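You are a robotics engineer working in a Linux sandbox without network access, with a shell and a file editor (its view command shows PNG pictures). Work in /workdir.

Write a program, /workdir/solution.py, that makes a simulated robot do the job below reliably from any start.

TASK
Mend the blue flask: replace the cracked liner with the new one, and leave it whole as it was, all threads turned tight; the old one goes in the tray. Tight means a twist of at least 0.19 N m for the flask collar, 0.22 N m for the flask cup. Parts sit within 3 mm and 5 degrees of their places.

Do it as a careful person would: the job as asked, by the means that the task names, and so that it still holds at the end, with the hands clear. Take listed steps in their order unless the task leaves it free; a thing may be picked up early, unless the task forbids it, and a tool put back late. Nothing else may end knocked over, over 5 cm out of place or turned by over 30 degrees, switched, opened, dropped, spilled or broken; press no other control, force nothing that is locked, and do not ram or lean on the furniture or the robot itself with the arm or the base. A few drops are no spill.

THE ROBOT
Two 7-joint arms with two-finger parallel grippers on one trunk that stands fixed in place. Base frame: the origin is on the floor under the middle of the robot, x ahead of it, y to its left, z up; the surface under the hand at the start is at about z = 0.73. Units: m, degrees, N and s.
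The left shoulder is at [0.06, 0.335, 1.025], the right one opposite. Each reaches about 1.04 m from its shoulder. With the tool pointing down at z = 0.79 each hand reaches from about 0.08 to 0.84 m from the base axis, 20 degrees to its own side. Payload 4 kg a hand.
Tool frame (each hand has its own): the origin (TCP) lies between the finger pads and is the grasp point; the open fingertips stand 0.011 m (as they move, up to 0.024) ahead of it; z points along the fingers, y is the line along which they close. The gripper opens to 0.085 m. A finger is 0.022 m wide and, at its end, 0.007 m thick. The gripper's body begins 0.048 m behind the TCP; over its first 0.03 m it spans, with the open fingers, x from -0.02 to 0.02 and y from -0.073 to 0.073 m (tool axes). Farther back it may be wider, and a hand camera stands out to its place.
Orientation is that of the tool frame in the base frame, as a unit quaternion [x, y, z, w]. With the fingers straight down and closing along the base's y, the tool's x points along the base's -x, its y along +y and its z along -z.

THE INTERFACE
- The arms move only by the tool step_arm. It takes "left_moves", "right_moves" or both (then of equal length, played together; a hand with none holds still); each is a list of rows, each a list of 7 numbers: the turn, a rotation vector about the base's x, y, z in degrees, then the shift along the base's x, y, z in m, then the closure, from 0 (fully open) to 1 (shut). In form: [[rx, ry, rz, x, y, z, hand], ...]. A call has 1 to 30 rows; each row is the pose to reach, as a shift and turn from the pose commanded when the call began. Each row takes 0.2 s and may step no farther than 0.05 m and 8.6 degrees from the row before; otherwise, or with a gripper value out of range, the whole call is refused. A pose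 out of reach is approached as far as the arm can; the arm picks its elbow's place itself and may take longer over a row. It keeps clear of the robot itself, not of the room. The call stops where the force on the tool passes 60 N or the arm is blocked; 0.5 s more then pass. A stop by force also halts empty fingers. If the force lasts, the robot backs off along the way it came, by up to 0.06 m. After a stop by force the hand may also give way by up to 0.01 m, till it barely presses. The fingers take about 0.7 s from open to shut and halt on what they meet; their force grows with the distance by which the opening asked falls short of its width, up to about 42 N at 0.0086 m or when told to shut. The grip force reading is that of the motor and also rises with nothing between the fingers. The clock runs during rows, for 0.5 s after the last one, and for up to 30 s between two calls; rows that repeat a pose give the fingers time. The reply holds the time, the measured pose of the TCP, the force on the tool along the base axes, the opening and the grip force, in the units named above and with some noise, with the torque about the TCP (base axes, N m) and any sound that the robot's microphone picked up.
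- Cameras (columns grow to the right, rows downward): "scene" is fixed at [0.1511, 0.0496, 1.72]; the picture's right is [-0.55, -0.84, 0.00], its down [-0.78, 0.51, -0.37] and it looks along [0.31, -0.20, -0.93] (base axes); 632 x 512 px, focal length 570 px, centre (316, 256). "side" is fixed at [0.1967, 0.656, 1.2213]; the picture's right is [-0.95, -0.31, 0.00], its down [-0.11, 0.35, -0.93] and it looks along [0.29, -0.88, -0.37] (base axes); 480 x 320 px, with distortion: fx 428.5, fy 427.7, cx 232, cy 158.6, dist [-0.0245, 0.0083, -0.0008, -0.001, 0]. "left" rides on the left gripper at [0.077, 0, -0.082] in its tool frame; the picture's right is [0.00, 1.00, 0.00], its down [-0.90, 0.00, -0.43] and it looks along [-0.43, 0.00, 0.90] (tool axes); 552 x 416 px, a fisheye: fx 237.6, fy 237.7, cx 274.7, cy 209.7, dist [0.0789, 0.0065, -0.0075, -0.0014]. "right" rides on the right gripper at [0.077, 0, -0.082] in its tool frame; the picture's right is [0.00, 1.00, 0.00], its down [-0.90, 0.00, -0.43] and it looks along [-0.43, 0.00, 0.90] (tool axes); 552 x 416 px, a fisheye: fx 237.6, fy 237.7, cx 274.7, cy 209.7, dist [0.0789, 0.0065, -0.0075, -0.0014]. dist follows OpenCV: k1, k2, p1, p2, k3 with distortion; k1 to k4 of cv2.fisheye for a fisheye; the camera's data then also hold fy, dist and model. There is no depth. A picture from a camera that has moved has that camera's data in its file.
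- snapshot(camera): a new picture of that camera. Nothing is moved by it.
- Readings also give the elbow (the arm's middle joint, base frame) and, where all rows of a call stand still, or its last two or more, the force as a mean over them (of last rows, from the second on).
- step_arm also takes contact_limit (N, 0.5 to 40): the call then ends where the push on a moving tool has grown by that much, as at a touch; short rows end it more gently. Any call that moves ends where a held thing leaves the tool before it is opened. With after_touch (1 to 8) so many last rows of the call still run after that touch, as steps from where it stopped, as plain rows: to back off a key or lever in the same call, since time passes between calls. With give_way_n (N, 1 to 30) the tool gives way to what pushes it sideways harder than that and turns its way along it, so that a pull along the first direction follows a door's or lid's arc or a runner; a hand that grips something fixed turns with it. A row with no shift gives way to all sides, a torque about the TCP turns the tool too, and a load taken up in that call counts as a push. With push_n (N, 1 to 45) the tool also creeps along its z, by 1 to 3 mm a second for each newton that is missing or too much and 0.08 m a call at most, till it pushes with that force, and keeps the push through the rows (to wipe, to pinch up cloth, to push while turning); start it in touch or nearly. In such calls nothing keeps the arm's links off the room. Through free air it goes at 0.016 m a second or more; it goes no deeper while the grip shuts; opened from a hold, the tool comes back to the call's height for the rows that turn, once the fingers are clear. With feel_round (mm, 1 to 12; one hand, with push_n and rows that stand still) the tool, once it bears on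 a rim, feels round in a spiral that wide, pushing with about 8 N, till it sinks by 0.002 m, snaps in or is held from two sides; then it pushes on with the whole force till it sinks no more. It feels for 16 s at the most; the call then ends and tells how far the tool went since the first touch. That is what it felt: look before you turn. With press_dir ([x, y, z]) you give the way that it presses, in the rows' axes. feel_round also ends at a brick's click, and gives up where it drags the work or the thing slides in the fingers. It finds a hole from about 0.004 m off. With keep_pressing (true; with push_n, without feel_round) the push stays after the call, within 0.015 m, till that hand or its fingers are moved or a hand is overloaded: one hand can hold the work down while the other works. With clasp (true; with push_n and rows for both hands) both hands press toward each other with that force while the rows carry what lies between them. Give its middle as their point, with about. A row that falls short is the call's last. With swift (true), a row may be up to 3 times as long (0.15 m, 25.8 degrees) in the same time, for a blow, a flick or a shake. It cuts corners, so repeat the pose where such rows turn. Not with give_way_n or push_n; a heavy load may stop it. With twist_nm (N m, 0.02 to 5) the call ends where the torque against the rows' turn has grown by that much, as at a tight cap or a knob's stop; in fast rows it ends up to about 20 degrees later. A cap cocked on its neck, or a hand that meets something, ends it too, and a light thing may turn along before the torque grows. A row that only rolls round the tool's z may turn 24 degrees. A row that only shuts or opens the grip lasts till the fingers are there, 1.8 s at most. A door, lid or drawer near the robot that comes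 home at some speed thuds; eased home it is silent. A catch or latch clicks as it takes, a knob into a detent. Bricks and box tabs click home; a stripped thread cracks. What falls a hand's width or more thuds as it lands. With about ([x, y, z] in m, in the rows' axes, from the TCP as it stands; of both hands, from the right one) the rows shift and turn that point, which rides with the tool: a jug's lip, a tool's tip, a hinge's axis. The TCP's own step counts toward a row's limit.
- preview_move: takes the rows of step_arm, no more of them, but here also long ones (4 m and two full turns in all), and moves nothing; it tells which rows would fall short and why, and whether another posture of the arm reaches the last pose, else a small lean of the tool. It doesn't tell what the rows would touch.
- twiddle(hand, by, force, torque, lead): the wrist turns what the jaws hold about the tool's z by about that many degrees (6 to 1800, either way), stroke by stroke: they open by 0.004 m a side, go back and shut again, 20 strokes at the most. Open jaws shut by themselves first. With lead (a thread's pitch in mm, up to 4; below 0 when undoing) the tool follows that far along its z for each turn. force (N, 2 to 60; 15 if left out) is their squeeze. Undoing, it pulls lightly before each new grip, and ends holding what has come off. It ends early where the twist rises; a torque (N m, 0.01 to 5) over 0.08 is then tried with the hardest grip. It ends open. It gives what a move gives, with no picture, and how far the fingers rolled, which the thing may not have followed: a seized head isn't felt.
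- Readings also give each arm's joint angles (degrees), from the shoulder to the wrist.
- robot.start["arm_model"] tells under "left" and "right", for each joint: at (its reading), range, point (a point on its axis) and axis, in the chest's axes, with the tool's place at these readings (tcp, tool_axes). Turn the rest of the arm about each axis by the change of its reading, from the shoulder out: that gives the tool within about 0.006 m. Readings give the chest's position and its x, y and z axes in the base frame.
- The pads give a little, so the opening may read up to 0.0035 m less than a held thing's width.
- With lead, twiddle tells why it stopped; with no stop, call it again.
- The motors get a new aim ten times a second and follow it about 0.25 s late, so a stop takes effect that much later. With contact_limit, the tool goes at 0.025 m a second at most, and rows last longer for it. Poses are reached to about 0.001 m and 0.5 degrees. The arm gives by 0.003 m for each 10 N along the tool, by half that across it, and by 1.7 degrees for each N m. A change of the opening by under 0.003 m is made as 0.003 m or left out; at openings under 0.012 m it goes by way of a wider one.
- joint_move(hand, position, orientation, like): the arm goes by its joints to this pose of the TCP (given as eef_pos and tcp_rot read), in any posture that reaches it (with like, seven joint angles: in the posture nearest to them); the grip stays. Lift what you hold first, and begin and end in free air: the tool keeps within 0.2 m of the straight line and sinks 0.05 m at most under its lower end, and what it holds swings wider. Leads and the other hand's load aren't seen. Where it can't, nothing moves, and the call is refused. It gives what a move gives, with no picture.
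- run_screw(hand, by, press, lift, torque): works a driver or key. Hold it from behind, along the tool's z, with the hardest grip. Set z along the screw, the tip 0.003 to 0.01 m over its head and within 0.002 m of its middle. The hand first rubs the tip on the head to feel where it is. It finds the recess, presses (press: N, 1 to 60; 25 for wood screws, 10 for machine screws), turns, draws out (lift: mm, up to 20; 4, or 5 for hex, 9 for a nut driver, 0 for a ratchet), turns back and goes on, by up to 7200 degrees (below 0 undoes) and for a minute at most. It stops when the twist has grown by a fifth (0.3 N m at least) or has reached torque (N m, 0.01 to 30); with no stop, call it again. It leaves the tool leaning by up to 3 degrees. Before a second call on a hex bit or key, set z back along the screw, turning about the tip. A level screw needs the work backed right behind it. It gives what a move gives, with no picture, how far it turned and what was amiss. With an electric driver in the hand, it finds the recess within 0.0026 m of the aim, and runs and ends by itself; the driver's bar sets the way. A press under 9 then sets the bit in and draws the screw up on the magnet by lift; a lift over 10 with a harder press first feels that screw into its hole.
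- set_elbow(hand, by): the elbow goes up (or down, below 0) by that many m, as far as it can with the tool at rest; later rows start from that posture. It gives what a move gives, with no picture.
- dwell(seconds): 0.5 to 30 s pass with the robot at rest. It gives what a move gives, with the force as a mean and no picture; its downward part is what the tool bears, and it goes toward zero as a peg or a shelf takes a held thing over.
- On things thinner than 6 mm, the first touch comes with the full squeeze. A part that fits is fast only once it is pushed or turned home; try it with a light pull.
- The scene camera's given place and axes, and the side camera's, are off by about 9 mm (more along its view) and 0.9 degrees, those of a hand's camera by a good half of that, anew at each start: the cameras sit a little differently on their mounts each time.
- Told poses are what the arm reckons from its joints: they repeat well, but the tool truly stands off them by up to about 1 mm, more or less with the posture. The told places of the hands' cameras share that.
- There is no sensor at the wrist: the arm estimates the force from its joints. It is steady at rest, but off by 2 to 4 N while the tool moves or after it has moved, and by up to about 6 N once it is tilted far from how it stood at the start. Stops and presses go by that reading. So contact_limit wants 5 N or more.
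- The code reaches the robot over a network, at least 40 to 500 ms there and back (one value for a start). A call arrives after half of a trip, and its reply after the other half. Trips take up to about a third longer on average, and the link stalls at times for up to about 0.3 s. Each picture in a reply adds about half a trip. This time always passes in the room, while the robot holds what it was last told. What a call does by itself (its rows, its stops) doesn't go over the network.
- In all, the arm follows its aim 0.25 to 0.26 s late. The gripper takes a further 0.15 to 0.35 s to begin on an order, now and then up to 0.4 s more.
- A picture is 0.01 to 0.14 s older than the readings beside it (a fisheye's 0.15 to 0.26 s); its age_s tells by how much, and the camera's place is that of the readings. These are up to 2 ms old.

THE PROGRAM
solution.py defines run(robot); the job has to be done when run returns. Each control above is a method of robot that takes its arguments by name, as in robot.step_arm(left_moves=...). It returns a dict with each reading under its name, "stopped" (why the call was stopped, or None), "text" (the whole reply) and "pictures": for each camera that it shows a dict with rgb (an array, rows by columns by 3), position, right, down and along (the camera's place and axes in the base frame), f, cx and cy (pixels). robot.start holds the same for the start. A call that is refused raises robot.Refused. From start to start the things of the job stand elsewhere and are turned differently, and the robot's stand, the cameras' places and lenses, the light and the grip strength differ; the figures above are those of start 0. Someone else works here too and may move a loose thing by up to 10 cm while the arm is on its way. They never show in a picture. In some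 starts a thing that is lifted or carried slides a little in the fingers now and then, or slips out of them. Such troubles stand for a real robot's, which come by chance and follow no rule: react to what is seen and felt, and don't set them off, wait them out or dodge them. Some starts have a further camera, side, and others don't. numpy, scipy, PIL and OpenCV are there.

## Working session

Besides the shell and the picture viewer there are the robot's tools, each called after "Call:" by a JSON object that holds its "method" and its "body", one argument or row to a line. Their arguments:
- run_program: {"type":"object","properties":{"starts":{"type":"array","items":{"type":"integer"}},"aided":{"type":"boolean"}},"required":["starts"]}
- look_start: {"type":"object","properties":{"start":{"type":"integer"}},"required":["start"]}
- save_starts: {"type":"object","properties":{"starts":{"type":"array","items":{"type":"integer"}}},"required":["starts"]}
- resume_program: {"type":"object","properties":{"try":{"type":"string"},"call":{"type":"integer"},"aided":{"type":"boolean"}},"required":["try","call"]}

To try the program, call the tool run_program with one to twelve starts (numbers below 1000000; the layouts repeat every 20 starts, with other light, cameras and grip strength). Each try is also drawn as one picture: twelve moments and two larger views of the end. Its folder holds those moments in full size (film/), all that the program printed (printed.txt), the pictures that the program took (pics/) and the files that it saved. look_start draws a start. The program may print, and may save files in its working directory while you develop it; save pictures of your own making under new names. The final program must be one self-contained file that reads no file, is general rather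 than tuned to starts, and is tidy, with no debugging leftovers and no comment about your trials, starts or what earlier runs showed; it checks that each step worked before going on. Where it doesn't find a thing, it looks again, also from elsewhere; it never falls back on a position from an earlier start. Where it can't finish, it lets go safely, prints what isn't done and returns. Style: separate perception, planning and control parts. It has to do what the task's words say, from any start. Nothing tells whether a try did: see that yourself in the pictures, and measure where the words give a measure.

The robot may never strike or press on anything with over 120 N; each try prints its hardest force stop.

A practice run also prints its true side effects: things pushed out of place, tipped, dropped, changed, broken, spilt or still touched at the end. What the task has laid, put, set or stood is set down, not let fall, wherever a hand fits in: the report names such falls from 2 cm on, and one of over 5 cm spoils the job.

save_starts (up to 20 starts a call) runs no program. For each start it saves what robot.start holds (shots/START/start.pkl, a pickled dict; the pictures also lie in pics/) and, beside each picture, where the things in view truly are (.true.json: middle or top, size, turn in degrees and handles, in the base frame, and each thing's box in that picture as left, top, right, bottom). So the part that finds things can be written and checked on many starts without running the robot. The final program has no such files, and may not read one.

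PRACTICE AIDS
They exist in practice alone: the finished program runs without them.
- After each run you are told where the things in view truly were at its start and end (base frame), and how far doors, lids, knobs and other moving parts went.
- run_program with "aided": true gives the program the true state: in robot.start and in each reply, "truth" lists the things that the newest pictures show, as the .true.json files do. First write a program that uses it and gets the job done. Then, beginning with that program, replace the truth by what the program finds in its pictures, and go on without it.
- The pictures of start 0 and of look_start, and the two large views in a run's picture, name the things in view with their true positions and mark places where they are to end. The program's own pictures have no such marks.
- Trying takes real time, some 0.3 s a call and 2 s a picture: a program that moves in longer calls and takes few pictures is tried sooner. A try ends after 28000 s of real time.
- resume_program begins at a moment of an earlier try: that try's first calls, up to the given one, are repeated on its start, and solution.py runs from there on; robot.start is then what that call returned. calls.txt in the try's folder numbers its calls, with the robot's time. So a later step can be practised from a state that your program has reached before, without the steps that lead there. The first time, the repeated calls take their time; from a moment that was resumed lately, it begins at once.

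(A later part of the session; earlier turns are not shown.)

```bash
cd /workdir; cat src/c_find.py
```

```text
# ======================================================================================
# Perception: finding and measuring the round parts
# ======================================================================================

SEEN, SURE = 0.2, 0.35      # qualities of a match


@dataclass
class Pose:
    """Where a round part is: the middle of its foot and the direction of its axis."""
    foot: np.ndarray
    axis: np.ndarray
    quality: float = 0.0

    @property
    def xy(self):
        return self.foot[:2]

    def along(self, height):
        """Points on the axis."""
        return self.foot + np.multiply.outer(height, self.axis)

    def circle(self):
        """Unit vectors all round the axis."""
        return heading(np.arange(0, 360, 15)).T @ np.linalg.svd(self.axis[None])[2][1:]

    def moved(self, shift, turn, pivot):
        matrix = rotation(turn)
        return Pose(pivot + matrix @ (self.foot - pivot) + shift, matrix @ self.axis)


def contour(shape, pose, eye):
    """The points of a part's silhouette and circular edges that can be seen from eye, with their tangents."""
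    toward = eye - pose.foot
    eye_height = toward @ pose.axis
    front = toward - eye_height * pose.axis + 1e-9 * np.cross(pose.axis, (0.6, 0.8, 0.1))
    distance = np.linalg.norm(front)
    frame = np.array([front / distance, np.cross(pose.axis, front / distance), pose.axis])
    points, tangents = [], []
    for radius, height in shape.rings:
        angle = np.linspace(0, 2 * np.pi, int(radius / 0.0003), endpoint=False)
        points.append(np.column_stack([radius * np.cos(angle), radius * np.sin(angle), 0 * angle + height]))
        tangents.append(np.column_stack([-np.sin(angle), np.cos(angle), 0 * angle]))
    for (r0, h0), (r1, h1) in zip(shape.outline, shape.outline[1:]):
        share = np.arange(0.0015, h1 - h0, 0.003) / (h1 - h0)
        radius, height, slope = r0 + share * (r1 - r0), h0 + share * (h1 - h0), (r1 - r0) / (h1 - h0)
        cos = (radius - slope * (height - eye_height)) / distance
        radius, height, cos = (v[abs(cos) < 0.98] for v in (radius, height, cos))
        for sin in (np.sqrt(1 - cos ** 2), -np.sqrt(1 - cos ** 2)):
            points.append(np.column_stack([radius * cos, radius * sin, height]))
            tangents.append(np.column_stack([slope * cos, slope * sin, 0 * cos + 1]))
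    points, tangents = np.concatenate(points), np.concatenate(tangents)
    sight = (distance, 0, eye_height) - points
    sight /= np.linalg.norm(sight, axis=1, keepdims=True)
    along = points[:, None] + sight[:, None] * np.geomspace(0.002, 0.2, 16)[:, None]
    hidden = (np.hypot(along[..., 0], along[..., 1]) < shape.radius_at(along[..., 2]) - 0.0005).any(1)
    return pose.foot + points[~hidden] @ frame, tangents[~hidden] @ frame


def visible_contour(shape, pose, view):
    """The contour's points that a view shows, with their pixels, their normals there and their weights."""
    points, tangents = contour(shape, pose, view.origin)
    seen = view.read(view.clear, view.project(points)) > 0.5
    points, pixels = points[seen], view.project(points[seen])
    course = view.project(points + 1e-4 * tangents[seen]) - pixels
    length = np.linalg.norm(course, axis=1)
    return points, pixels, course[:, ::-1] * (1, -1) / length[:, None], np.minimum(length / 0.05, 1.0)


def edges_across(view, pixels, normals, reach):
    """How much like an edge the picture is at each half pixel along each normal, from 0 to 1."""
    steps = np.arange(-2 * reach, 2 * reach + 1) / 2
    line = pixels[:, None] + normals[:, None] * steps[:, None]
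    aside = normals[:, None, ::-1] * (1, -1)
    tones = sum(view.read(view.tones, line + k * aside) for k in (-1.2, 0, 1.2)) / 3
    slope = np.linalg.norm(np.gradient(tones, 0.5, axis=1), axis=2)
    lengthwise = np.linalg.norm(view.read(view.tones, line + aside) - view.read(view.tones, line - aside), axis=2) / 2
    strength = slope / (ndimage.maximum_filter1d(slope, 9, axis=1) + lengthwise + 2.5)
    return strength ** 2 * view.read(view.clear, line)


def fit(shape, views, pose, reach, lift=0.0):
    """Shifts an upright part sideways within reach, and up or down within lift, till its contour lies on edges."""
    freedoms = np.diag([reach, reach, lift])[:3 if lift else 2]
    for span, count in ((1.0, 23 if lift else 33), (0.3, 11), (0.12, 9)):
        steps = [np.linspace(-span, span, count)] * len(freedoms)
        trials = np.stack(np.meshgrid(*steps), -1).reshape(-1, len(freedoms))
        scores, total = np.zeros(len(trials)), 1e-9
        for view in views:
            points, pixels, normals, weight = visible_contour(shape, pose, view)
            if len(points) < 20:
                continue
            rates = ((view.project(points + 0.01 * freedoms[:, None]) - pixels) * normals).sum(-1) * 100
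            extent = int(min(abs(rates).sum(0).max() * span, 80)) + 4
            blur = np.median(np.linalg.norm(rates, axis=0)) * span / (count - 1) * 2
            edges = ndimage.gaussian_filter1d(edges_across(view, pixels, normals, extent), max(blur, 0.3), axis=1)
            places = np.clip(2 * (trials @ rates + extent), 0, 4 * extent - 1e-3)
            index, rows = places.astype(int), np.arange(len(points))
            scores += (edges[rows, index] * (1 - places + index) + edges[rows, index + 1] * (places - index)) @ weight
            total += weight.sum()
        best = (scores / total - 0.02 * (trials ** 2).sum(1)).argmax()
        pose = Pose(pose.foot + trials[best] @ freedoms, pose.axis, scores[best] / total)
    return pose


def colour_share(shape, views, pose):
    """How well the top of a part at this pose has the part's colour; 0 where it cannot be seen."""
    inner = shape is COLLAR
    radius, height = (0.0245, 0.0265) if inner else (0.7 * shape.rings[0][0], shape.height)
    points = pose.foot + height * pose.axis + radius * pose.circle()
    votes = np.concatenate([view.read(view.colours[shape.colour], view.project(points))
                            [view.read(view.clear, view.project(points)) > 0.5] for view in views])
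    return votes.mean() if len(votes) > 6 else 0.0


def top_likeness(shape, views, grid, foot_height):
    """For each cell, how much the views agree that the round top of an upright part lies over it."""
    radius, height = shape.rings[0]
    cells = np.arange(-int(0.04 / grid.step), int(0.04 / grid.step) + 1) * grid.step
    spread, angle = np.hypot(cells[:, None], cells), np.arctan2(cells, cells[:, None])
    ring = np.exp(-0.5 * ((spread - radius) / (0.6 * grid.step)) ** 2)
    disc = abs(spread - 0.022) < 0.004 if shape is COLLAR else spread < 0.85 * radius
    total, seen = 0.0, 0.0
    for view in views:
        pixels = view.project(grid.points(foot_height + height))
        clear = view.read(view.clear, pixels)
        down, across = np.gradient(view.read(view.tones, pixels), axis=(0, 1))
        scale = cv2.erode(clear, np.ones((3, 3))) / ((down ** 2 + across ** 2).sum(2) + 25)
        edge = (cv2.filter2D((down ** 2 - across ** 2).sum(2) * scale, -1, ring * np.cos(2 * angle) / ring.sum())
                + cv2.filter2D(2 * (down * across).sum(2) * scale, -1, ring * np.sin(2 * angle) / ring.sum()))
        colour = cv2.filter2D(view.read(view.colours[shape.colour], pixels) * clear, -1, disc / disc.sum())
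        total = total + np.maximum(edge, 0) * colour
        seen = seen + cv2.filter2D(clear, -1, disc / disc.sum())
    return total / (seen + 0.15 * len(views))


def judge(shape, views, foot):
    """The pose of an upright part close to a place; its quality tells how well the views bear it out."""
    pose = fit(shape, views, Pose(foot, UP), 0.005)
    return replace(pose, quality=pose.quality * ramp(colour_share(shape, views, pose), 0.0, 0.55))


def find(shape, views, foot_height, near=None, reach=0.13, allowed=None):
    """The likeliest pose of an upright part, anywhere on the table or near a point; None if it is not seen."""
    grid = Grid(0.002) if near is None else Grid(0.002, near[:2] - reach - 0.04, near[:2] + reach + 0.04)
    likeness = top_likeness(shape, views, grid, foot_height)
    if near is not None:
        likeness *= np.linalg.norm(grid.xy - near[:2], axis=2) < reach
    if allowed is not None:
        likeness *= allowed(grid.xy)
    peaks = (likeness == ndimage.maximum_filter(likeness, 11)) & (likeness > max(0.04, 0.4 * likeness.max()))
    found = [judge(shape, views, at(xy, foot_height)) for xy in grid.xy[peaks][np.argsort(-likeness[peaks])[:4]]]
    say('find', shape.name, [(round(p.quality, 2), p.xy.round(4).tolist()) for p in found[:3]])
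    return max((pose for pose in found if pose.quality > SEEN), key=lambda pose: pose.quality, default=None)


def find_slide(shape, pose, before, now, pivot, hinge):
    """How far a held part has sunk, and turned about the line between the fingers, from one view to another."""
    points, pixels, normals, weight = visible_contour(shape, pose, now)
    pattern, edges = edges_across(before, pixels, normals, 4), edges_across(now, pixels, normals, 44)
    pattern = (pattern - pattern.mean(1, keepdims=True)) * weight[:, None]
    match = np.einsum("ik,isk->is", pattern, sliding_window_view(edges, pattern.shape[1], axis=1))
    sinks, turns = np.arange(-0.002, 0.0201, 0.0005), np.arange(-20, 20.1, 0.5)
    turned = pivot + (points - pivot) @ rotation(turns[:, None] * hinge).transpose(0, 2, 1)
    offsets = ((now.project(turned - sinks[:, None, None, None] * UP) - pixels) * normals).sum(-1)
    scores = match[np.arange(len(points)), np.clip(2 * offsets + 80.5, 0, 160).astype(int)].sum(-1)
    sink, turn = np.unravel_index(scores.argmax(), scores.shape)
    say('slide', shape.name, round(sinks[sink] * 1000, 1), turns[turn], round(match[:, 80].sum() / scores.max(), 2))
    return (sinks[sink], turns[turn]) if scores.max() > 2 * match[:, 80].sum() else (0.0, 0.0)


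def track(shape, views, known, allowed):
    """A part's pose near its known one; None if the views do not show it."""
    pose = judge(shape, views, known.foot)
    if pose.quality > SURE:
        return pose
    other = find(shape, views, known.foot[2], known.xy, allowed=allowed)
    if other and other.quality > max(SURE, 1.5 * pose.quality):
        return other
    return pose if pose.quality > SEEN else None


# ======================================================================================
# Perception: the tray and the rest of the table
# ======================================================================================

@dataclass
class Tray:
    xy: np.ndarray
    yaw: float

    def outside(self, xy):
        """How far points lie outside the rim, seen from above; below zero inside."""
        offset = np.asarray(xy) - self.xy
        beyond = abs(np.stack([offset @ heading(self.yaw), offset @ heading(self.yaw + 90)], -1)) - TRAY_SIZE[:2] / 2
        return np.linalg.norm(np.maximum(beyond, 0), axis=-1) + np.minimum(beyond.max(-1), 0)

    def relief(self, xy):
        """How high its rim or floor is over the table at these points."""
        outside = self.outside(xy)
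        return np.select([outside > 0, outside > -0.006], [0.0, TRAY_SIZE[2]], TRAY_FLOOR)


def tally(views, grid, height, colour):
    """Per cell at a height: the summed share of a colour over the views, and how many views see it."""
    votes, seen = 0.0, 0.0
    for view in views:
        pixels = view.project(grid.points(height))
        clear = view.read(view.clear, pixels)
        votes, seen = votes + view.read(view.colours[colour], pixels) * clear, seen + clear
    return votes, seen


def find_tray(views, table, known=None):
    """The dull rectangle of the tray's size with wood round it.

    A known tray is given up only if another place fits clearly better and wood shows where it stood.
    """
    grid = Grid(0.004) if known is None else Grid(0.004, known.xy - 0.28, known.xy + 0.28)
    wood, seen = tally(views, grid, table + 0.7 * TRAY_SIZE[2], "wood")
    dull = tally(views, grid, table + 0.7 * TRAY_SIZE[2], "dull")[0]
    patch = Grid(grid.step, (-0.16, -0.16), (0.161, 0.161)).xy
    best, tray, to_beat = 0.0, None, 0.35 if known is None else 0.6
    for yaw in np.arange(0, 180, 3):
        outside = Tray(np.zeros(2), yaw).outside(patch)
        score = 1.0
        for votes, zone in ((dull, outside < -0.004), (wood, abs(outside - 0.014) < 0.009)):
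            kernel = (zone / zone.sum()).astype(np.float32)
            share, covered = (cv2.filter2D(v, -1, kernel, borderType=cv2.BORDER_CONSTANT)
                              for v in (votes / (seen + 0.01), seen / (seen + 0.01)))
            score = score * share / np.maximum(covered, 0.6)
        if known is not None:
            distance = np.linalg.norm(grid.xy - known.xy, axis=2)
            score *= distance < 0.13
            if abs(wrap(2 * (yaw - known.yaw))) < 10:
                to_beat = max(to_beat, 1.25 * score[distance < 0.008].max())
        if score.max() > best:
            best, tray = score.max(), Tray(grid.xy[score > 0.99 * score.max()].mean(0), yaw)
    say('tray', round(best, 2), round(to_beat, 2), tray)
    if best <= to_beat:
        return known
    if known is None:
        return tray
    left_bare = (known.outside(grid.xy) < -0.004) & (tray.outside(grid.xy) > 0) & (wood > 0.25 + 0.25 * seen)
    say('bare', left_bare.sum() * grid.step ** 2)
    return tray if left_bare.sum() * grid.step ** 2 > 0.001 else known


class Surroundings:
    """The bare table and whatever else stands on it, leaving out the things of the job."""

    def __init__(self, views, table, tray, spots):
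        self.grid, self.table = Grid(0.01), table
        votes, seen = tally(views, self.grid, table, "wood")
        bare = votes > np.clip(0.3 * seen, 0.6, 1.8)
        on_table = np.maximum.accumulate(bare, axis=0)
        bare |= on_table & (tray.outside(self.grid.xy) < 0.025)
        for xy in spots:
            bare |= on_table & (np.linalg.norm(self.grid.xy - xy, axis=2) < 0.055)
        self.bare_reach = (ndimage.distance_transform_edt(np.pad(bare, 1))[1:-1, 1:-1] - 0.5) * self.grid.step

        clutter = ~bare & (seen > 0.5) & (on_table | ~bare.any(0))
        pale = ndimage.uniform_filter(tally(views, self.grid, table, "pale")[0] / (seen + 0.01), 9) > 0.3
        boards = ndimage.binary_opening(clutter & pale, np.ones((6, 6)))
        heights = np.where(clutter, 0.015, -1.0)
        for row in range(1, len(heights)):
            heights[row] = np.where(boards[row], np.clip(heights[row - 1], 0, 0.27) + 0.016, heights[row])
        free = np.arange(0, 0.45, self.grid.step) > heights[..., None]
        self.distances = (ndimage.distance_transform_edt(free) - 0.5) * self.grid.step

    def bare_radius(self, xy):
        """Radius of the bare wood round points."""
        return self.grid.read(self.bare_reach, xy)

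    def distance(self, points):
        cells = (points - at(self.grid.low, self.table)) / self.grid.step
        values = ndimage.map_coordinates(self.distances, cells.reshape(-1, 3).T, order=1, mode="nearest")
        return values.reshape(points.shape[:-1])


# ======================================================================================
# Perception: parts that have fallen over
# ======================================================================================

def resting(shape, xy, tilt, azimuth, floor):
    """The pose of a part with its middle over a point, tilted toward an azimuth, on ground of height floor(xy)."""
    sin, cos = np.sin(np.radians(tilt)), np.cos(np.radians(tilt))
    axis, under = at(sin * heading(azimuth), cos), at(cos * heading(azimuth), -sin)
    pose, heights = Pose(at(xy, 0.0) - shape.height / 2 * axis, axis), np.linspace(0, shape.height, 60)
    belly = pose.along(heights) + shape.radius_at(heights)[:, None] * under
    return Pose(pose.foot + (floor(belly[:, :2]) - belly[:, 2]).max() * UP, axis)


def settled(shape, xy, tilt, azimuth, floor):
    """As resting, but a long part takes the slant at which it lies lowest, as it does across the tray's rim."""
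    slants = np.arange(-20, 21) if shape.height > 0.1 else [0]
    return min((resting(shape, xy, tilt + slant, azimuth, floor) for slant in slants),
               key=lambda pose: pose.along(shape.height / 2)[2])


def colour_from_above(views, grid, height, colour):
    """Per cell at a height, the share of a colour; the steepest views count most."""
    points, share, total = grid.points(height), 0.0, 1e-3
    for view in views:
        pixels, sight = view.project(points), view.origin - points
        weight = view.read(view.clear, pixels) * (sight[..., 2] / np.linalg.norm(sight, axis=2)) ** 8
        share, total = share + weight * view.read(view.colours[colour], pixels), total + weight
    return (share / total).astype(np.float32)


def stencil(shape, pose, step):
    """A filter that sets what lies within a part's outline from above against what lies just round it."""
    half, fine = int((shape.height + shape.radius) / 2 / step) + 8, 4
    inside = np.zeros(((2 * half + 1) * fine,) * 2, np.float32)
    for ends in zip(shape.outline, shape.outline[1:]):
        points = np.vstack([pose.along(height) + 0.88 * radius * pose.circle() for radius, height in ends])
        cv2.fillConvexPoly(inside, cv2.convexHull(((points[:, 1::-1] / step + half + 0.5) * fine).astype(np.int32)), 1)
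    around = (ndimage.distance_transform_edt(1 - inside) < 0.008 / step * fine) - inside
    return cv2.resize(inside / inside.mean() - around / around.mean(), None, fx=1 / fine, fy=1 / fine,
                      interpolation=cv2.INTER_AREA) / (2 * half + 1) ** 2


def guess_fallen(shape, views, grid, table, tilt, allowed):
    """Contrast, place and azimuth wherever the colour suits the outline of a part at a tilt, best first."""
    azimuths = np.arange(0, 360 if tilt < 180 else 1, 5 if shape.height > 0.1 else 10)
    poses = [resting(shape, np.zeros(2), tilt, azimuth, lambda xy: table) for azimuth in azimuths]
    colour = colour_from_above(views, grid, poses[0].along(shape.height / 2)[2], shape.skin)
    if tilt == 180:     # the colour then shows as a ring
        colour = cv2.morphologyEx(colour, cv2.MORPH_CLOSE, cv2.getStructuringElement(cv2.MORPH_ELLIPSE, (21, 21)))
    contrast = np.array([cv2.filter2D(colour, -1, stencil(shape, pose, grid.step)) for pose in poses]) * allowed
    peaks = (contrast == ndimage.maximum_filter(contrast, (1, 21, 21))) & (contrast > max(0.5 * contrast.max(), 0.04))
    return [(contrast[k, i, j], grid.xy[i, j], azimuths[k])
            for k, i, j in np.argwhere(peaks)[np.argsort(-contrast[peaks])[:80]]]


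def judge_fallen(shape, views, pose):
    """The pose of a fallen part, whose foot may show, close to a guess."""
    return fit(replace(shape, rings=tuple({*shape.rings, shape.outline[0]})), views, pose, 0.012)


def find_fallen(shape, views, table, floor, allowed):
    """The likeliest pose of a part that lies on its side or stands on its head; None if it is not seen."""
    grid, found = Grid(0.002), []
    for tilt in shape.tilts:
        for contrast, xy, azimuth in guess_fallen(shape, views, grid, table, tilt, allowed(grid.xy)):
            pose = judge_fallen(shape, views, settled(shape, xy, tilt, azimuth, floor))
            found += [(pose.quality * contrast ** 0.3, pose)] if pose.quality > SEEN else []
    say('fallen', shape.name, len(found), [(round(k, 2), round(p.quality, 2), p.along(shape.height / 2).round(3).tolist(), round(np.degrees(np.arccos(p.axis[2]))), round(np.degrees(np.arctan2(p.axis[1], p.axis[0])))) for k, p in sorted(found, key=lambda p: -p[0])[:3]])
    return max(found, key=lambda entry: entry[0], default=(0.0, None))[1]
```

```bash
cd /workdir; cat src/d_plan.py
```

```text
# ======================================================================================
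# Planning
# ======================================================================================

TRAVEL_HEIGHT = 0.27        # of an empty hand over the table
HEADROOM = 0.025            # of a carried part over the flask
LOW_CARRY = 0.015           # of a liner that is only shifted on the table
FLASK_LIFTS = (0.015, 0.05)
HOLD_AZIMUTHS, BEST_AZIMUTH = range(-105, -44, 10), -75
STANDOFF = 0.125            # of the holding hand from the flask's axis, before it closes in
WORK_REACH = 0.61           # of the flask from the right shoulder
WRIST_BACK = 0.3095         # from the tool's centre
MARGIN, LEAST_MARGIN = 0.006, 0.001     # round a gripping hand


@dataclass(frozen=True)
class Arm:
    """Reach and orientations of one arm; side is 1 for the left and -1 for the right."""
    side: int

    @property
    def shoulder(self):
        return np.array([0.06, 0.335 * self.side, 1.025])

    def spread(self, xy):
        return np.linalg.norm(np.asarray(xy)[..., :2] - self.shoulder[:2], axis=-1)

    def bearing(self, xy):
        return np.degrees(np.arctan2(xy[1] - self.shoulder[1], xy[0] - self.shoulder[0]))

    def down(self, xy, roll, lean=0.0):
        """Fingers down; at roll 0 the wrist is in the middle of its range and a lean points the fingers outward."""
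        return rotation((self.bearing(xy) + roll) * UP) @ np.diag([1.0, -1.0, -1.0]) @ rotation([0, lean, 0])

    def roll(self, xy, orientation):
        return wrap(np.degrees(np.arctan2(orientation[0, 1], -orientation[1, 1])) - self.bearing(xy))

    def elbow_and_wrist(self, position, orientation):
        """With the elbow at its highest; None where the pose is out of easy reach."""
        upper, fore = 0.4208, 0.3143
        wrist = position - WRIST_BACK * orientation[:, 2]
        distance = np.linalg.norm(wrist - self.shoulder)
        if not 0.27 < distance < 0.716:
            return None
        line = (wrist - self.shoulder) / distance
        along = (upper ** 2 - fore ** 2 + distance ** 2) / (2 * distance)
        lift = (UP - line * line[2]) / np.sqrt(1 - line[2] ** 2)
        elbow = self.shoulder + along * line + np.sqrt(upper ** 2 - along ** 2) * lift
        return (elbow, wrist) if (wrist - elbow) @ orientation[:, 2] / fore > np.cos(np.radians(110)) else None

    def reaches(self, position, orientation):
        return self.elbow_and_wrist(position, orientation) is not None

    def upright_joints(self, xy, roll):
        return [-self.side * self.bearing(xy), 20, 0, 75, 0, 90, -self.side * roll]

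    def rest_pose(self):
        position = np.array([0.40, 0.02 + 0.28 * self.side, 1.10])
        return position, self.down(position, 0)

    def survey_poses(self, attempt):
        """Poses from which the table is seen from many sides, heights and slants, other ones at each attempt."""
        aside = 0.025 * heading(135 * attempt) * (attempt > 0)
        for x, y, z, roll, lean in ((0.42, 0.17, 1.08, 60, (-18, -10)), (0.53, 0.16, 1.12, -25, (0, 0)),
                                    (0.52, 0.20, 1.05, -20, (-24, 0)), (0.46, 0.15, 1.06, -110, (0, 0)),
                                    (0.42, 0.20, 1.08, -40, (0, -24))):
            position = at(aside + (x, 0.04 + self.side * y), z)
            slant = rotation([self.side * lean[0], lean[1], 0])
            yield position, slant @ self.down(position, -self.side * roll)


LEFT, RIGHT = Arm(1), Arm(-1)


def sideways(azimuth):
    """Fingers nearly level and pointing along an azimuth, with the camera on top."""
    return rotation(azimuth * UP) @ rotation([0, 3, 0]) @ np.array([[0.0, 0, 1], [0, -1, 0], [1, 0, 0]])


SIDEWAYS_REST = np.array([0.42, 0.22, 1.10]), sideways(-80)
SIDEWAYS_JOINTS = [0, 50, 0, 110, 90, -90, 0]


def hand_balls(position, orientation, gap):
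    """Gripper, camera and wrist as balls (x, y, z, radius) in the base frame."""
    balls = [(0, 0, -0.09, 0.04), (-0.033, 0, -0.092, 0.022), (0.077, 0, -0.107, 0.025)]
    balls += [(0, 0, -back, 0.047) for back in (0.15, 0.20, 0.25)]
    for side in (-1, 1):
        balls += [(0.006, side * (gap / 2 + 0.005), 0.014, 0.007), (-0.006, side * (gap / 2 + 0.005), 0.014, 0.007),
                  (0, side * (gap / 2 + 0.006), -0.008, 0.012), (0, side * (gap / 2 + 0.014), -0.038, 0.019),
                  (0, side * 0.035, -0.065, 0.024), (0.03, side * 0.025, -0.152, 0.032), (0, side * 0.04, -0.31, 0.05)]
    balls = np.array(balls)
    return np.column_stack([position + balls[:, :3] @ orientation.T, balls[:, 3]])


def open_gap(shape):
    return min(shape.width + 0.024, FULL_GAP)


def grip_position(shape, foot, orientation):
    """Where the tool's centre goes to grip an upright part; a leaning hand pivots about the fingertips."""
    slant = np.hypot(*orientation[:2, 2])
    return foot + (shape.grip_height - 0.0155 + 0.005 * slant) * UP - 0.0155 * orientation[:, 2]


def beyond(first, second):
    """Signed distance from a solid, given how far a point lies beyond it in two directions at right angles."""
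    return np.hypot(np.maximum(first, 0), np.maximum(second, 0)) + np.minimum(np.maximum(first, second), 0)


@dataclass
class Hold:
    """How the left hand holds the flask: from which side, where, and how high it carries it there."""
    azimuth: float
    spot: np.ndarray
    lift: float


@dataclass
class Scene:
    """What is known of the table: the flask, the parts that stand loose, the tray and the left hand's hold.

    barred holds (arm, place) for each place that an arm has failed to get to; margin is the room that a grip needs.
    """
    surroundings: Surroundings
    table: float
    tray: Tray
    flask: Pose
    fitted: list
    loose: dict
    hold: Hold = None
    barred: tuple = ()
    margin: float = MARGIN

    @property
    def over_flask(self):
        return self.table + flask_shape(self.fitted).height + HEADROOM

    def clearing_height(self, part):
        """Of a part that is only moved out of the way: the brittle liners are kept close to the table."""
        return self.table + LOW_CARRY if part in (NEW_LINER, OLD_LINER) else self.over_flask

    def without(self, part):
        return replace(self, loose={other: pose for other, pose in self.loose.items() if other != part})

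    def having(self, part, xy):
        return replace(self, loose={**self.loose, part: Pose(self.ground(xy), UP)})

    def held(self, hold):
        return replace(self, hold=hold, flask=Pose(self.ground(hold.spot), UP))

    def in_tray(self, xy):
        return self.tray.outside(xy[:2]) < 0

    def bars(self, arm, xy):
        return any(other is arm and np.linalg.norm(place[:2] - xy[:2]) < 0.04 for other, place in self.barred)

    def ground(self, xy):
        return at(xy, self.table + TRAY_FLOOR * self.in_tray(xy))

    def vacant(self, part, xy):
        """Whether a loose part could stand at these points, which nothing else is known to take up."""
        others = [(CASING, self.flask), *self.without(part).loose.items()]
        free = np.all([np.linalg.norm(xy - pose.xy, axis=-1) > part.radius + other.radius - 0.008
                       for other, pose in others], axis=0)
        return free & (self.tray.outside(xy) > 0) if part is NEW_LINER else free

    def hold_pose(self, xy, azimuth, back=0.0):
        return at(xy - back * heading(azimuth), self.table + CASING.grip_height), sideways(azimuth)

    def approach(self, xy, azimuth):
        """The balls that the left hand sweeps as it closes in on a place."""
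        return np.vstack([hand_balls(*self.hold_pose(xy, azimuth, back), FULL_GAP)
                          for back in np.linspace(0, STANDOFF, 4)])

    def clearance(self, balls, flask=True):
        """The least distance of each set of balls from the things on the table."""
        points = balls[..., :3]
        from_rim = abs(self.tray.outside(points[..., :2]) + 0.003) - 0.003
        distance = np.minimum(self.surroundings.distance(points),
                              beyond(from_rim, points[..., 2] - self.table - TRAY_SIZE[2]))
        posts = [(pose.xy, part.radius, pose.foot[2] + part.height) for part, pose in self.loose.items()]
        if flask:
            posts += [(self.flask.xy, part.radius, self.table + part.seat + part.height)
                      for part in (CASING, *self.fitted)]
        if self.hold:
            holder = hand_balls(*self.hold_pose(self.flask.xy, self.hold.azimuth), CASING.width)
            posts += [(ball[:2], ball[3], ball[2] + ball[3]) for ball in holder]
        for xy, radius, top in posts:
            distance = np.minimum(distance, beyond(np.linalg.norm(points[..., :2] - xy, axis=-1) - radius,
                                                   points[..., 2] - top))
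        return (distance - balls[..., 3]).min(-1)

    def beside_holder(self, balls):
        """The least distance of each set of balls from the arm that holds the flask, seen from above."""
        if not self.hold:
            return np.inf
        arm = np.linspace(LEFT.shoulder[:2], self.flask.xy - WRIST_BACK * heading(self.hold.azimuth), 8)
        return (np.linalg.norm(balls[..., None, :2] - arm, axis=-1).min(-1) - balls[..., 3]).min(-1) - 0.055


def read_scene(views, table, fitted, loose):
    """The scene that the views show, given what was last on the flask and on the table; None if it is not seen."""
    missing = [part for part in PARTS if part not in fitted and part not in loose]
    options = [(fitted, fitted)] + [(fitted + [part], fitted + [replace(part, seat=part.seat + part.thread)])
                                    for part in missing if part.seat == ASSEMBLY[min(len(fitted), 3)].seat]
    flasks = [(find(flask_shape(shown), views, table), parts) for parts, shown in options]
    flask, fitted = max(flasks, key=lambda found: found[0].quality if found[0] else 0.0)
    tray = find_tray(views, table)
    if flask is None or tray is None:
        return None
    scene = Scene(None, table, tray, flask, list(fitted), {})
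    for part, known in loose.items():
        pose = judge(part, views, known.foot)
        if pose.quality > SEEN:
            scene = scene.having(part, pose.xy)
    for part in PARTS:
        if part not in scene.fitted and part not in scene.loose:
            pose = find(part, views, table, allowed=partial(scene.vacant, part))
            scene = scene.having(part, pose.xy) if pose else scene
    spots = [pose.xy for pose in (flask, *scene.loose.values())]
    return replace(scene, surroundings=Surroundings(views, table, tray, spots))


def best_grip(scene, arm, part, foot, lean, margin=0.0):
    """The freest orientation for gripping or releasing a part that stands at foot, with its cost; None if none."""
    scene, margin, choices = scene.without(part), max(margin, scene.margin), []
    highest = scene.table + max(TRAVEL_HEIGHT, CASING.height + HEADROOM + part.grip_height)
    for roll in range(-120, 121, 15):
        orientation = arm.down(foot, roll, lean)
        position = grip_position(part, foot, orientation)
        if arm.reaches(position, orientation) and arm.reaches(at(position, highest), orientation):
            choices.append((roll, orientation, hand_balls(position, orientation, open_gap(part))))
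    if not choices or scene.bars(arm, foot):
        return None
    balls = np.array([balls for _, _, balls in choices])
    room = np.minimum(scene.clearance(balls), scene.beside_holder(balls))
    costs = 10 * np.maximum(0.025 - room, 0) + [0.0003 * abs(roll) for roll, _, _ in choices]
    best = np.where(room > margin, costs, np.inf).argmin()
    return (costs[best], choices[best][1]) if room[best] > margin else None


def plan_grip(scene, arm, part, foot):
    """Cost, orientation and lean for picking a part up, with the hand as upright as it can be; None if it can't."""
    for lean in (0, 12, 24, -12, -24, 36):
        grip = best_grip(scene, arm, part, foot, lean)
        if grip:
            return grip[0] + 0.01 * abs(lean), grip[1], lean
    return None


def plan_route(scene, arm, part, start, goal, height):
    """Waypoints and the lowest foot height, from height on, at which a held part gets from start to goal."""
    scene, ring = scene.without(part), heading(np.arange(0, 360, 30)).T
    levels = ((0, 0), (0, part.radius), (part.grip_height - 0.024, part.width / 2 + 0.012),
              (part.grip_height + 0.025, part.width / 2 + 0.035), (part.grip_height + 0.08, 0.10))
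    body = np.concatenate([np.column_stack([radius * ring, np.full((len(ring), 2), (z, 0))]) for z, radius in levels])
    vias = (start + goal) / 2 + Grid(0.04, (-0.2, -0.2), (0.21, 0.21)).xy.reshape(-1, 2)
    vias = vias[(arm.spread(vias) > 0.3) & (arm.spread(vias) < max(arm.spread(start), arm.spread(goal), 0.58))]
    vias = vias[np.argsort(np.linalg.norm(vias - start, axis=1) + np.linalg.norm(vias - goal, axis=1))]

    def room(a, b, z):
        line = np.linspace(a, b, int(np.linalg.norm(b - a) / 0.012) + 2)
        if z < scene.table + 0.025 and scene.surroundings.bare_radius(line).min() < 0.01:
            return -1.0
        return scene.clearance(body + np.column_stack([line, np.full((len(line), 2), (z, 0))])[:, None]).min()

    for z in height + np.array([0.0, 0.02, 0.04]):
        needed = min(0.012, room(start, start, z) - 0.002, room(goal, goal, z) - 0.002)
        if needed < -0.012:
            continue
        if room(start, goal, z) > needed:
            return [goal], z
        for via in vias:
            if room(start, via, z) > needed and room(via, goal, z) > needed:
                return [via, goal], z
    return None


def spots_for(scene, part, near):
    """Places on bare wood where the right hand can stand a part and fetch it again, with costs, best first."""
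    scene = scene.without(part)
    xy = scene.surroundings.grid.xy[::2, ::2].reshape(-1, 2)
    spread, bare, from_tray = RIGHT.spread(xy), scene.surroundings.bare_radius(xy), scene.tray.outside(xy)
    usable = (bare > part.radius + 0.015) & (from_tray > part.radius + 0.015) & (spread > 0.3) & (spread < 0.64)
    usable &= xy[:, 1] > -0.34
    cost = (np.linalg.norm(xy - near, axis=1) + 4 * np.maximum(0.075 - bare, 0) + 3 * np.maximum(0.06 - from_tray, 0)
            + 2 * np.maximum(abs(spread - 0.46) - 0.10, 0) + 2 * np.maximum(-0.25 - xy[:, 1], 0))
    others = [(scene.flask.xy, 0.14)] + [(pose.xy, 0.13 if max(other.height, part.height) > 0.1 else 0.10)
                                         for other, pose in scene.loose.items()]
    for place, berth in others:
        distance = np.linalg.norm(xy - place, axis=1)
        usable &= distance > berth - 0.03
        cost += 6 * np.maximum(berth - distance, 0)
    if scene.hold:
        for ball in scene.approach(scene.flask.xy, scene.hold.azimuth):
            usable &= beyond(np.linalg.norm(xy - ball[:2], axis=1) - part.radius,
                             ball[2] - scene.table - part.height) > ball[3] + 0.01
    for index in np.flatnonzero(usable)[np.argsort(cost[usable])]:
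        grip = best_grip(scene, RIGHT, part, at(xy[index], scene.table), 0, margin=0.012)
        if grip:
            yield cost[index] + grip[0], xy[index]


def spots_in_tray(scene):
    """Places on the tray's middle line where the right hand can stand the old liner, from the centre out."""
    for along in (0, 0.02, -0.02, 0.04, -0.04, 0.06, -0.06):
        xy = scene.tray.xy + along * heading(scene.tray.yaw)
        if best_grip(scene, RIGHT, OLD_LINER, scene.ground(xy), 0, margin=0.015):
            yield xy


def plan_set_down(scene, arm, load, wish):
    """Foot and hand orientation for standing a held part: as wished, in the tray if it belongs there, or nearby."""
    places = chain([] if wish is None else [wish], spots_in_tray(scene) if load.part is OLD_LINER else [],
                   (xy for _, xy in spots_for(scene, load.part, scene.flask.xy)))
    for xy in places:
        grip = best_grip(scene, arm, load.part, scene.ground(xy), load.lean)
        if grip:
            return scene.ground(xy), grip[1]
    return None


def side_is_free(scene, xy, azimuth, margin):
    """Whether the left hand can come down beside a place and close in on it from an azimuth."""
    position, orientation = scene.hold_pose(xy, azimuth, STANDOFF)
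    stations = (at(position, scene.table + TRAVEL_HEIGHT), position, scene.hold_pose(xy, azimuth)[0])
    return (all(LEFT.reaches(station, orientation) for station in stations) and not scene.bars(LEFT, position)
            and scene.clearance(scene.approach(xy, azimuth), flask=False) > margin)


def way_is_free(scene, hold, margin):
    """Whether the left hand can carry the flask straight to the hold's spot."""
    rim = np.column_stack([CASING.radius * heading(np.arange(0, 360, 30)).T, np.zeros((12, 2))])
    carried = [np.vstack([hand_balls(*scene.hold_pose(xy, hold.azimuth), FULL_GAP), rim + (*xy, scene.table, 0),
                          rim + (*xy, scene.table + 0.1, 0)]) + (0, 0, hold.lift, 0)
               for xy in np.linspace(scene.flask.xy, hold.spot, 20)]
    room = replace(scene, hold=None).clearance(np.array(carried), flask=False)
    return room.min() > min(margin, 0.01, room[0] - 0.002, room[-1] - 0.002)


def hold_fits(scene, hold, margin):
    """Whether the left hand can take the flask and bring it to the work spot, and the right hand turn above it."""
    if not all(side_is_free(scene, xy, hold.azimuth, margin) for xy in (scene.flask.xy, hold.spot)):
        return False
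    if scene.bars(RIGHT, hold.spot):
        return False
    above = at(hold.spot, scene.table + COLLAR.seat + COLLAR.grip_height)
    turning = np.vstack([hand_balls(above, RIGHT.down(above, roll), FULL_GAP) for roll in range(-120, 121, 30)])
    return scene.clearance(turning, flask=False) > margin and (not hold.lift or way_is_free(scene, hold, margin))


def possible_holds(scene, margin):
    """Ways to hold the flask at the few nearest spots that suit both hands."""
    start = scene.flask.xy
    xy = scene.surroundings.grid.xy[::2, ::2].reshape(-1, 2)
    xy = xy[(abs(RIGHT.spread(xy) - 0.48) < WORK_REACH - 0.50) & (scene.surroundings.bare_radius(xy) > 0.06)
            & (scene.tray.outside(xy) > 0.045) & (np.linalg.norm(xy - start, axis=1) > 0.02)]
    spots = list(xy[np.argsort(np.linalg.norm(xy - start, axis=1))])
    if 0.33 < RIGHT.spread(start) < WORK_REACH:
        spots.insert(0, start)
    azimuths = [azimuth for azimuth in HOLD_AZIMUTHS if side_is_free(scene, start, azimuth, margin)]
    taken = []
    for spot in spots[:120]:
        if len(taken) == 3 or any(np.linalg.norm(spot - other) < 0.06 for other in taken):
            continue
        holds = []
        for azimuth in azimuths:
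            ways = (Hold(azimuth, spot, lift) for lift in ((0.0,) if spot is start else FLASK_LIFTS))
            holds += [next((hold for hold in ways if hold_fits(scene, hold, margin)), None)]
        if any(holds):
            taken.append(spot)
            yield from filter(None, holds)


def grips_for(scene, part):
    """Cost, arm and lean for each arm that can pick a loose part up, cheapest first."""
    grips = [(plan_grip(scene, arm, part, scene.loose[part].foot), arm) for arm in (LEFT, RIGHT)]
    return sorted(((grip[0], arm, grip[2]) for grip, arm in grips if grip), key=lambda grip: grip[0])


def plan_move(scene, part, grips, xy):
    """Cost and arm for moving a loose part to a place with one of these grips; None if it can't be done."""
    for cost, arm, lean in grips:
        if best_grip(scene, arm, part, scene.ground(xy), lean):
            route = plan_route(scene, arm, part, scene.loose[part].xy, xy, scene.clearing_height(part))
            if route:
                return cost + 5 * (route[1] - scene.table), arm
    return None


def plan_clearing(scene, hold, part, margin):
    """Cost, arm and place for getting a part out of the hold's way and into the right hand's reach."""
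    foot, working = scene.loose[part].foot, scene.held(hold)

    def harmless(xy):
        return hold_fits(replace(scene, loose={}).having(part, xy), hold, margin + 0.005)

    grip = plan_grip(working, RIGHT, part, foot)
    if grip and RIGHT.spread(foot) < 0.68 and harmless(foot):
        return grip[0], None, foot[:2]
    grips = grips_for(scene, part)
    for cost, xy in islice(spots_for(working, part, (foot[:2] + hold.spot) / 2), 60 if grips else 0):
        if np.linalg.norm(xy - scene.flask.xy) > 0.11 and harmless(xy):
            move = plan_move(scene, part, grips, xy)
            if move:
                return 0.1 + cost + move[0], move[1], xy
    return None


def plan_around(scene, hold, margin):
    """The cost of working with a hold, and the moves (part, arm, place) that must come first; None if it won't do."""
    cost, moves = 0.002 * abs(hold.azimuth - BEST_AZIMUTH), []
    if hold.lift:
        cost += 0.25 + 2 * hold.lift + np.linalg.norm(hold.spot - scene.flask.xy)
    for part in (part for part in ASSEMBLY if part in scene.loose):
        clearing = plan_clearing(scene, hold, part, margin)
        if clearing is None:
            return None
        price, arm, place = clearing
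        cost, scene = cost + price, scene.having(part, place)
        moves += [(part, arm, place)] if arm else []
    if OLD_LINER in scene.fitted:
        working = scene.held(hold)
        cost += 0.5 * (next(spots_in_tray(working), None) is None)
        for part in scene.fitted[:0:-1]:
            price, place = next(spots_for(working, part, hold.spot), (2.0, hold.spot))
            cost, working = cost + 0.5 * price, working.having(part, place)
    return cost, moves


def plan_work(scene):
    """The cheapest hold with the moves that must come first; None if there is none."""
    fixed = replace(scene, loose={part: pose for part, pose in scene.loose.items() if part not in ASSEMBLY})
    for margin in (0.012, 0.004):
        plans = [(hold, plan_around(scene, hold, margin)) for hold in possible_holds(fixed, margin)]
        plans = [(plan[0], hold, plan[1]) for hold, plan in plans if plan]
        if plans:
            say('plan', margin, len(plans), min(plan[0] for plan in plans))
            return min(plans, key=lambda plan: plan[0])[1:]
    return None


def plan_making_room(scene):
    """A move (part, arm, place) of a part that hems another in, after which the work can be planned; None if none."""
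    for part, pose in scene.loose.items():
        grips, tried = grips_for(scene, part), [pose.xy]
        if not grips or not plan_work(scene.without(part)):
            continue
        places = spots_in_tray(scene) if part is OLD_LINER else (xy for _, xy in spots_for(scene, part, pose.xy))
        for xy in islice(places, 60):
            if len(tried) < 6 and np.linalg.norm(xy - tried, axis=1).min() > 0.035:
                tried.append(xy)
                move = plan_move(scene, part, grips, xy)
                if move and plan_work(scene.having(part, xy)):
                    return part, move[1], xy
    return None


def plan_return(scene, home):
    """How the flask can be brought back to a place, at best as it is held now; None if no way is free."""
    released = replace(scene, hold=None)
    azimuths = [azimuth for azimuth in sorted(HOLD_AZIMUTHS, key=lambda azimuth: abs(azimuth - BEST_AZIMUTH))
                if all(side_is_free(released, xy, azimuth, 0.004) for xy in (home, scene.flask.xy))]
    if scene.hold and side_is_free(released, home, scene.hold.azimuth, 0.0):
        azimuths.insert(0, scene.hold.azimuth)
    say('azimuths', azimuths)
    ways = (Hold(azimuth, home, lift) for azimuth in azimuths for lift in FLASK_LIFTS)
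    return next((way for way in ways if way_is_free(scene, way, 0.004)), None)
```

```bash
cd /workdir; cat src/e_control.py
```

```text
# ======================================================================================
# Control: the two hands
# ======================================================================================

class Trouble(Exception):
    """A step did not work; barred holds (arm, place) if that is because an arm did not get to a place."""

    def __init__(self, message, *barred):
        super().__init__(message)
        self.barred = barred


@dataclass
class Load:
    """A part in a hand, with its pose in the tool frame and a view of it in that pose."""
    part: Shape
    pose: Pose
    view: View = None

    @property
    def lean(self):
        """Of the hand, when the part is upright."""
        return np.degrees(np.arctan2(self.pose.axis[0], -self.pose.axis[2]))


class Rig:
    """The robot with its newest readings."""

    def __init__(self, robot):
        self.robot, self.readings = robot, dict(robot.start)
        self.left, self.right = Hand(self, "left"), Hand(self, "right")

    def call(self, name, **arguments):
        try:
            reply = getattr(self.robot, name)(**arguments)
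        except self.robot.Refused as refusal:
            raise Trouble(f"{name} was refused: {refusal}") from refusal
        self.readings.update(reply)
        return reply

    def move(self, goals, step=0.035, settle=False, **options):
        """Takes hands along straight lines to {hand: (position, orientation)}; tells whether it was stopped."""
        legs = {hand: hand.leg(*goal) for hand, goal in goals.items()}
        count = int(max(1, *(np.ceil(max(np.linalg.norm(shift) / step, (abs(spin) + np.linalg.norm(tilt)) / 8))
                             for shift, spin, tilt in legs.values())))
        shares, done = [*np.arange(1, count + 1) / count] + [1.0] * settle, 0.0
        for first in range(0, len(shares), 20):
            batch, rows = shares[first:first + 20], {}
            for hand, (shift, spin, tilt) in legs.items():
                turns = [Rotation.from_rotvec(share * spin * UP, degrees=True)
                         * Rotation.from_rotvec(share * tilt, degrees=True) for share in (done, *batch)]
                rows[hand.name + "_moves"] = [
                    [*(turn * turns[0].inv()).as_rotvec(degrees=True), *(shift * (share - done)), hand.closure]
                    for share, turn in zip(batch, turns[1:])]
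            if self.call("step_arm", **{key: np.array(r).tolist() for key, r in rows.items()}, **options)["stopped"]:
                return True
            done = batch[-1]
        return False


class Hand:
    """One arm with its gripper and camera."""

    def __init__(self, rig, name):
        self.rig, self.name, self.arm = rig, name, LEFT if name == "left" else RIGHT
        self.camera, self.closure, self.load = Camera(), 0.0, None

    def reading(self, key):
        return np.array(self.rig.readings[f"{self.name}_{key}"], float)

    @property
    def position(self):
        return self.reading("eef_pos")

    @property
    def orientation(self):
        return Rotation.from_quat(self.reading("tcp_rot")).as_matrix()

    @property
    def roll(self):
        return self.arm.roll(self.position, self.orientation)

    @property
    def points_down(self):
        return self.orientation[2, 2] < -0.5

    @property
    def gap(self):
        return float(self.reading("finger_gap"))

    def look(self):
        return View(self.rig.call("snapshot", camera=self.name)["pictures"][self.name], self.camera, self.gap)

    # ---- the arm

    def leg(self, position, orientation):
        """Shift, turn about the vertical and remaining tilt to a pose; the wrist goes the way round that is open."""
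        now, spin = self.orientation, 0.0
        if max(now[2, 2], orientation[2, 2]) < -0.7:
            wrist = -self.arm.side * self.reading("joint angles")[6]
            roll = wrist + wrap(self.arm.roll(self.position, now) - wrist)
            spin = (self.arm.roll(position, orientation) + self.arm.bearing(position)
                    - roll - self.arm.bearing(self.position))
        tilt = Rotation.from_matrix(rotation(-spin * UP) @ orientation @ now.T).as_rotvec(degrees=True)
        return position - self.position, spin, tilt

    def change_posture(self, position, orientation, joints):
        self.rig.call("joint_move", hand=self.name, position=[float(v) for v in position],
                      orientation=Rotation.from_matrix(orientation).as_quat().tolist(),
                      like=[float(v) for v in joints])

    def go(self, position, orientation=None, step=0.035):
        """Moves through free air and checks that it arrives."""
        orientation = self.orientation if orientation is None else orientation
        stopped = self.rig.move({self: (position, orientation)}, step, settle=True)
        self.check_load()
        if stopped:
            raise Trouble(f"the {self.name} hand was stopped: {self.rig.readings['stopped']}", (self.arm, position))
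        if np.linalg.norm(self.position - position) > 0.006:
            raise Trouble(f"the {self.name} hand fell short of a pose", (self.arm, position))

    def feel(self, shift, force, turn=0.0):
        """Moves slowly by a shift and a turn about the vertical, or till it touches something; tells whether it did."""
        goal = self.position + shift, rotation(turn * UP) @ self.orientation
        touched = self.rig.move({self: goal}, 0.004, contact_limit=force)
        self.check_load()
        return touched

    def feel_round(self, width):
        """Presses on and searches in a small spiral for the way down."""
        self.rows([(0, 0)] * 2, push_n=8, feel_round=1000 * width)

    def rows(self, rows, **options):
        """Plays rows of turn about the vertical and rise; tells whether it was stopped."""
        moves = [[0.0, 0.0, float(turn), 0.0, 0.0, float(rise), self.closure] for turn, rise in rows]
        return bool(self.rig.call("step_arm", **{self.name + "_moves": moves}, **options)["stopped"])

    def turn(self, angle, pace, rise=0.0, **options):
        """Rolls about the vertical by pace degrees a row; tells whether it was stopped."""
        count = int(np.ceil(abs(angle) / pace))
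        return self.rows(np.outer(np.arange(1, count + 1) / count, (angle, rise)), **options)

    def raise_elbow(self):
        """Brings the elbow back up, where it stays clear of what stands beside the robot."""
        highest = self.arm.elbow_and_wrist(self.position, self.orientation)
        if highest and np.linalg.norm(highest[0] - self.reading("elbow")) > 0.07:
            self.rig.call("set_elbow", hand=self.name, by=float(highest[0][2] - self.reading("elbow")[2]))

    # ---- the fingers and what they hold

    def set_gap(self, gap):
        closure = float(np.clip(1 - gap / FULL_GAP, 0.0, 1.0))
        if closure != self.closure:
            self.closure, self.load = closure, None
            self.rows([(0, 0)])

    def grip(self, part, foot):
        """Shuts the fingers, which centres it between them, on a part that stands upright at foot."""
        self.set_gap(0.0)
        if not self.spans(part):
            raise Trouble(f"the {self.name} hand did not get hold of the {part.name}")
        pose = self.in_tool(Pose(foot, UP))
        self.load = Load(part, Pose(pose.foot * (1, 0, 1), pose.axis))

    def spans(self, part):
        return -0.005 < self.gap - part.width < 0.003

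    def check_load(self):
        if self.load and not self.spans(self.load.part):
            part, self.load = self.load.part, None
            raise Trouble(f"the {part.name} has slipped out of the {self.name} hand")

    def in_tool(self, pose):
        return Pose((pose.foot - self.position) @ self.orientation, pose.axis @ self.orientation)

    def in_base(self, pose):
        return Pose(self.position + self.orientation @ pose.foot, self.orientation @ pose.axis)

    @property
    def load_pose(self):
        return self.in_base(self.load.pose)

    def note_load(self):
        """Notes how the camera shows the freshly gripped part, so that a later slide can be told."""
        self.load.view = self.look()
        say('note', self.load.part.name, 0)

    def follow_load(self, view):
        """Corrects the held part's pose if it has slid between the fingers; gives how far it sank and turned."""
        load, hinge = self.load, self.orientation[:, 1]
        sunk, turned = find_slide(load.part, self.load_pose, load.view, view, self.position, hinge)
        turned *= abs(turned) > (4 if load.part.height > 0.05 else 7)
        if sunk or turned:
            load.pose, load.view = self.in_tool(self.load_pose.moved(-sunk * UP, turned * hinge, self.position)), view
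        return sunk, turned

    def bring(self, foot, orientation, step=0.025):
        """Moves so that the foot of the held part comes to a place."""
        self.go(foot - orientation @ self.load.pose.foot, orientation, step)

    def lower(self, floor):
        """Lowers the held part till it bears on something; gives how far its foot then is over a floor."""
        for _ in range(2):
            self.feel((floor - 0.012 - self.load_pose.foot[2]) * UP, 6.0)
            if self.load_pose.foot[2] < floor + 0.003:
                break
        return self.load_pose.foot[2] - floor
```

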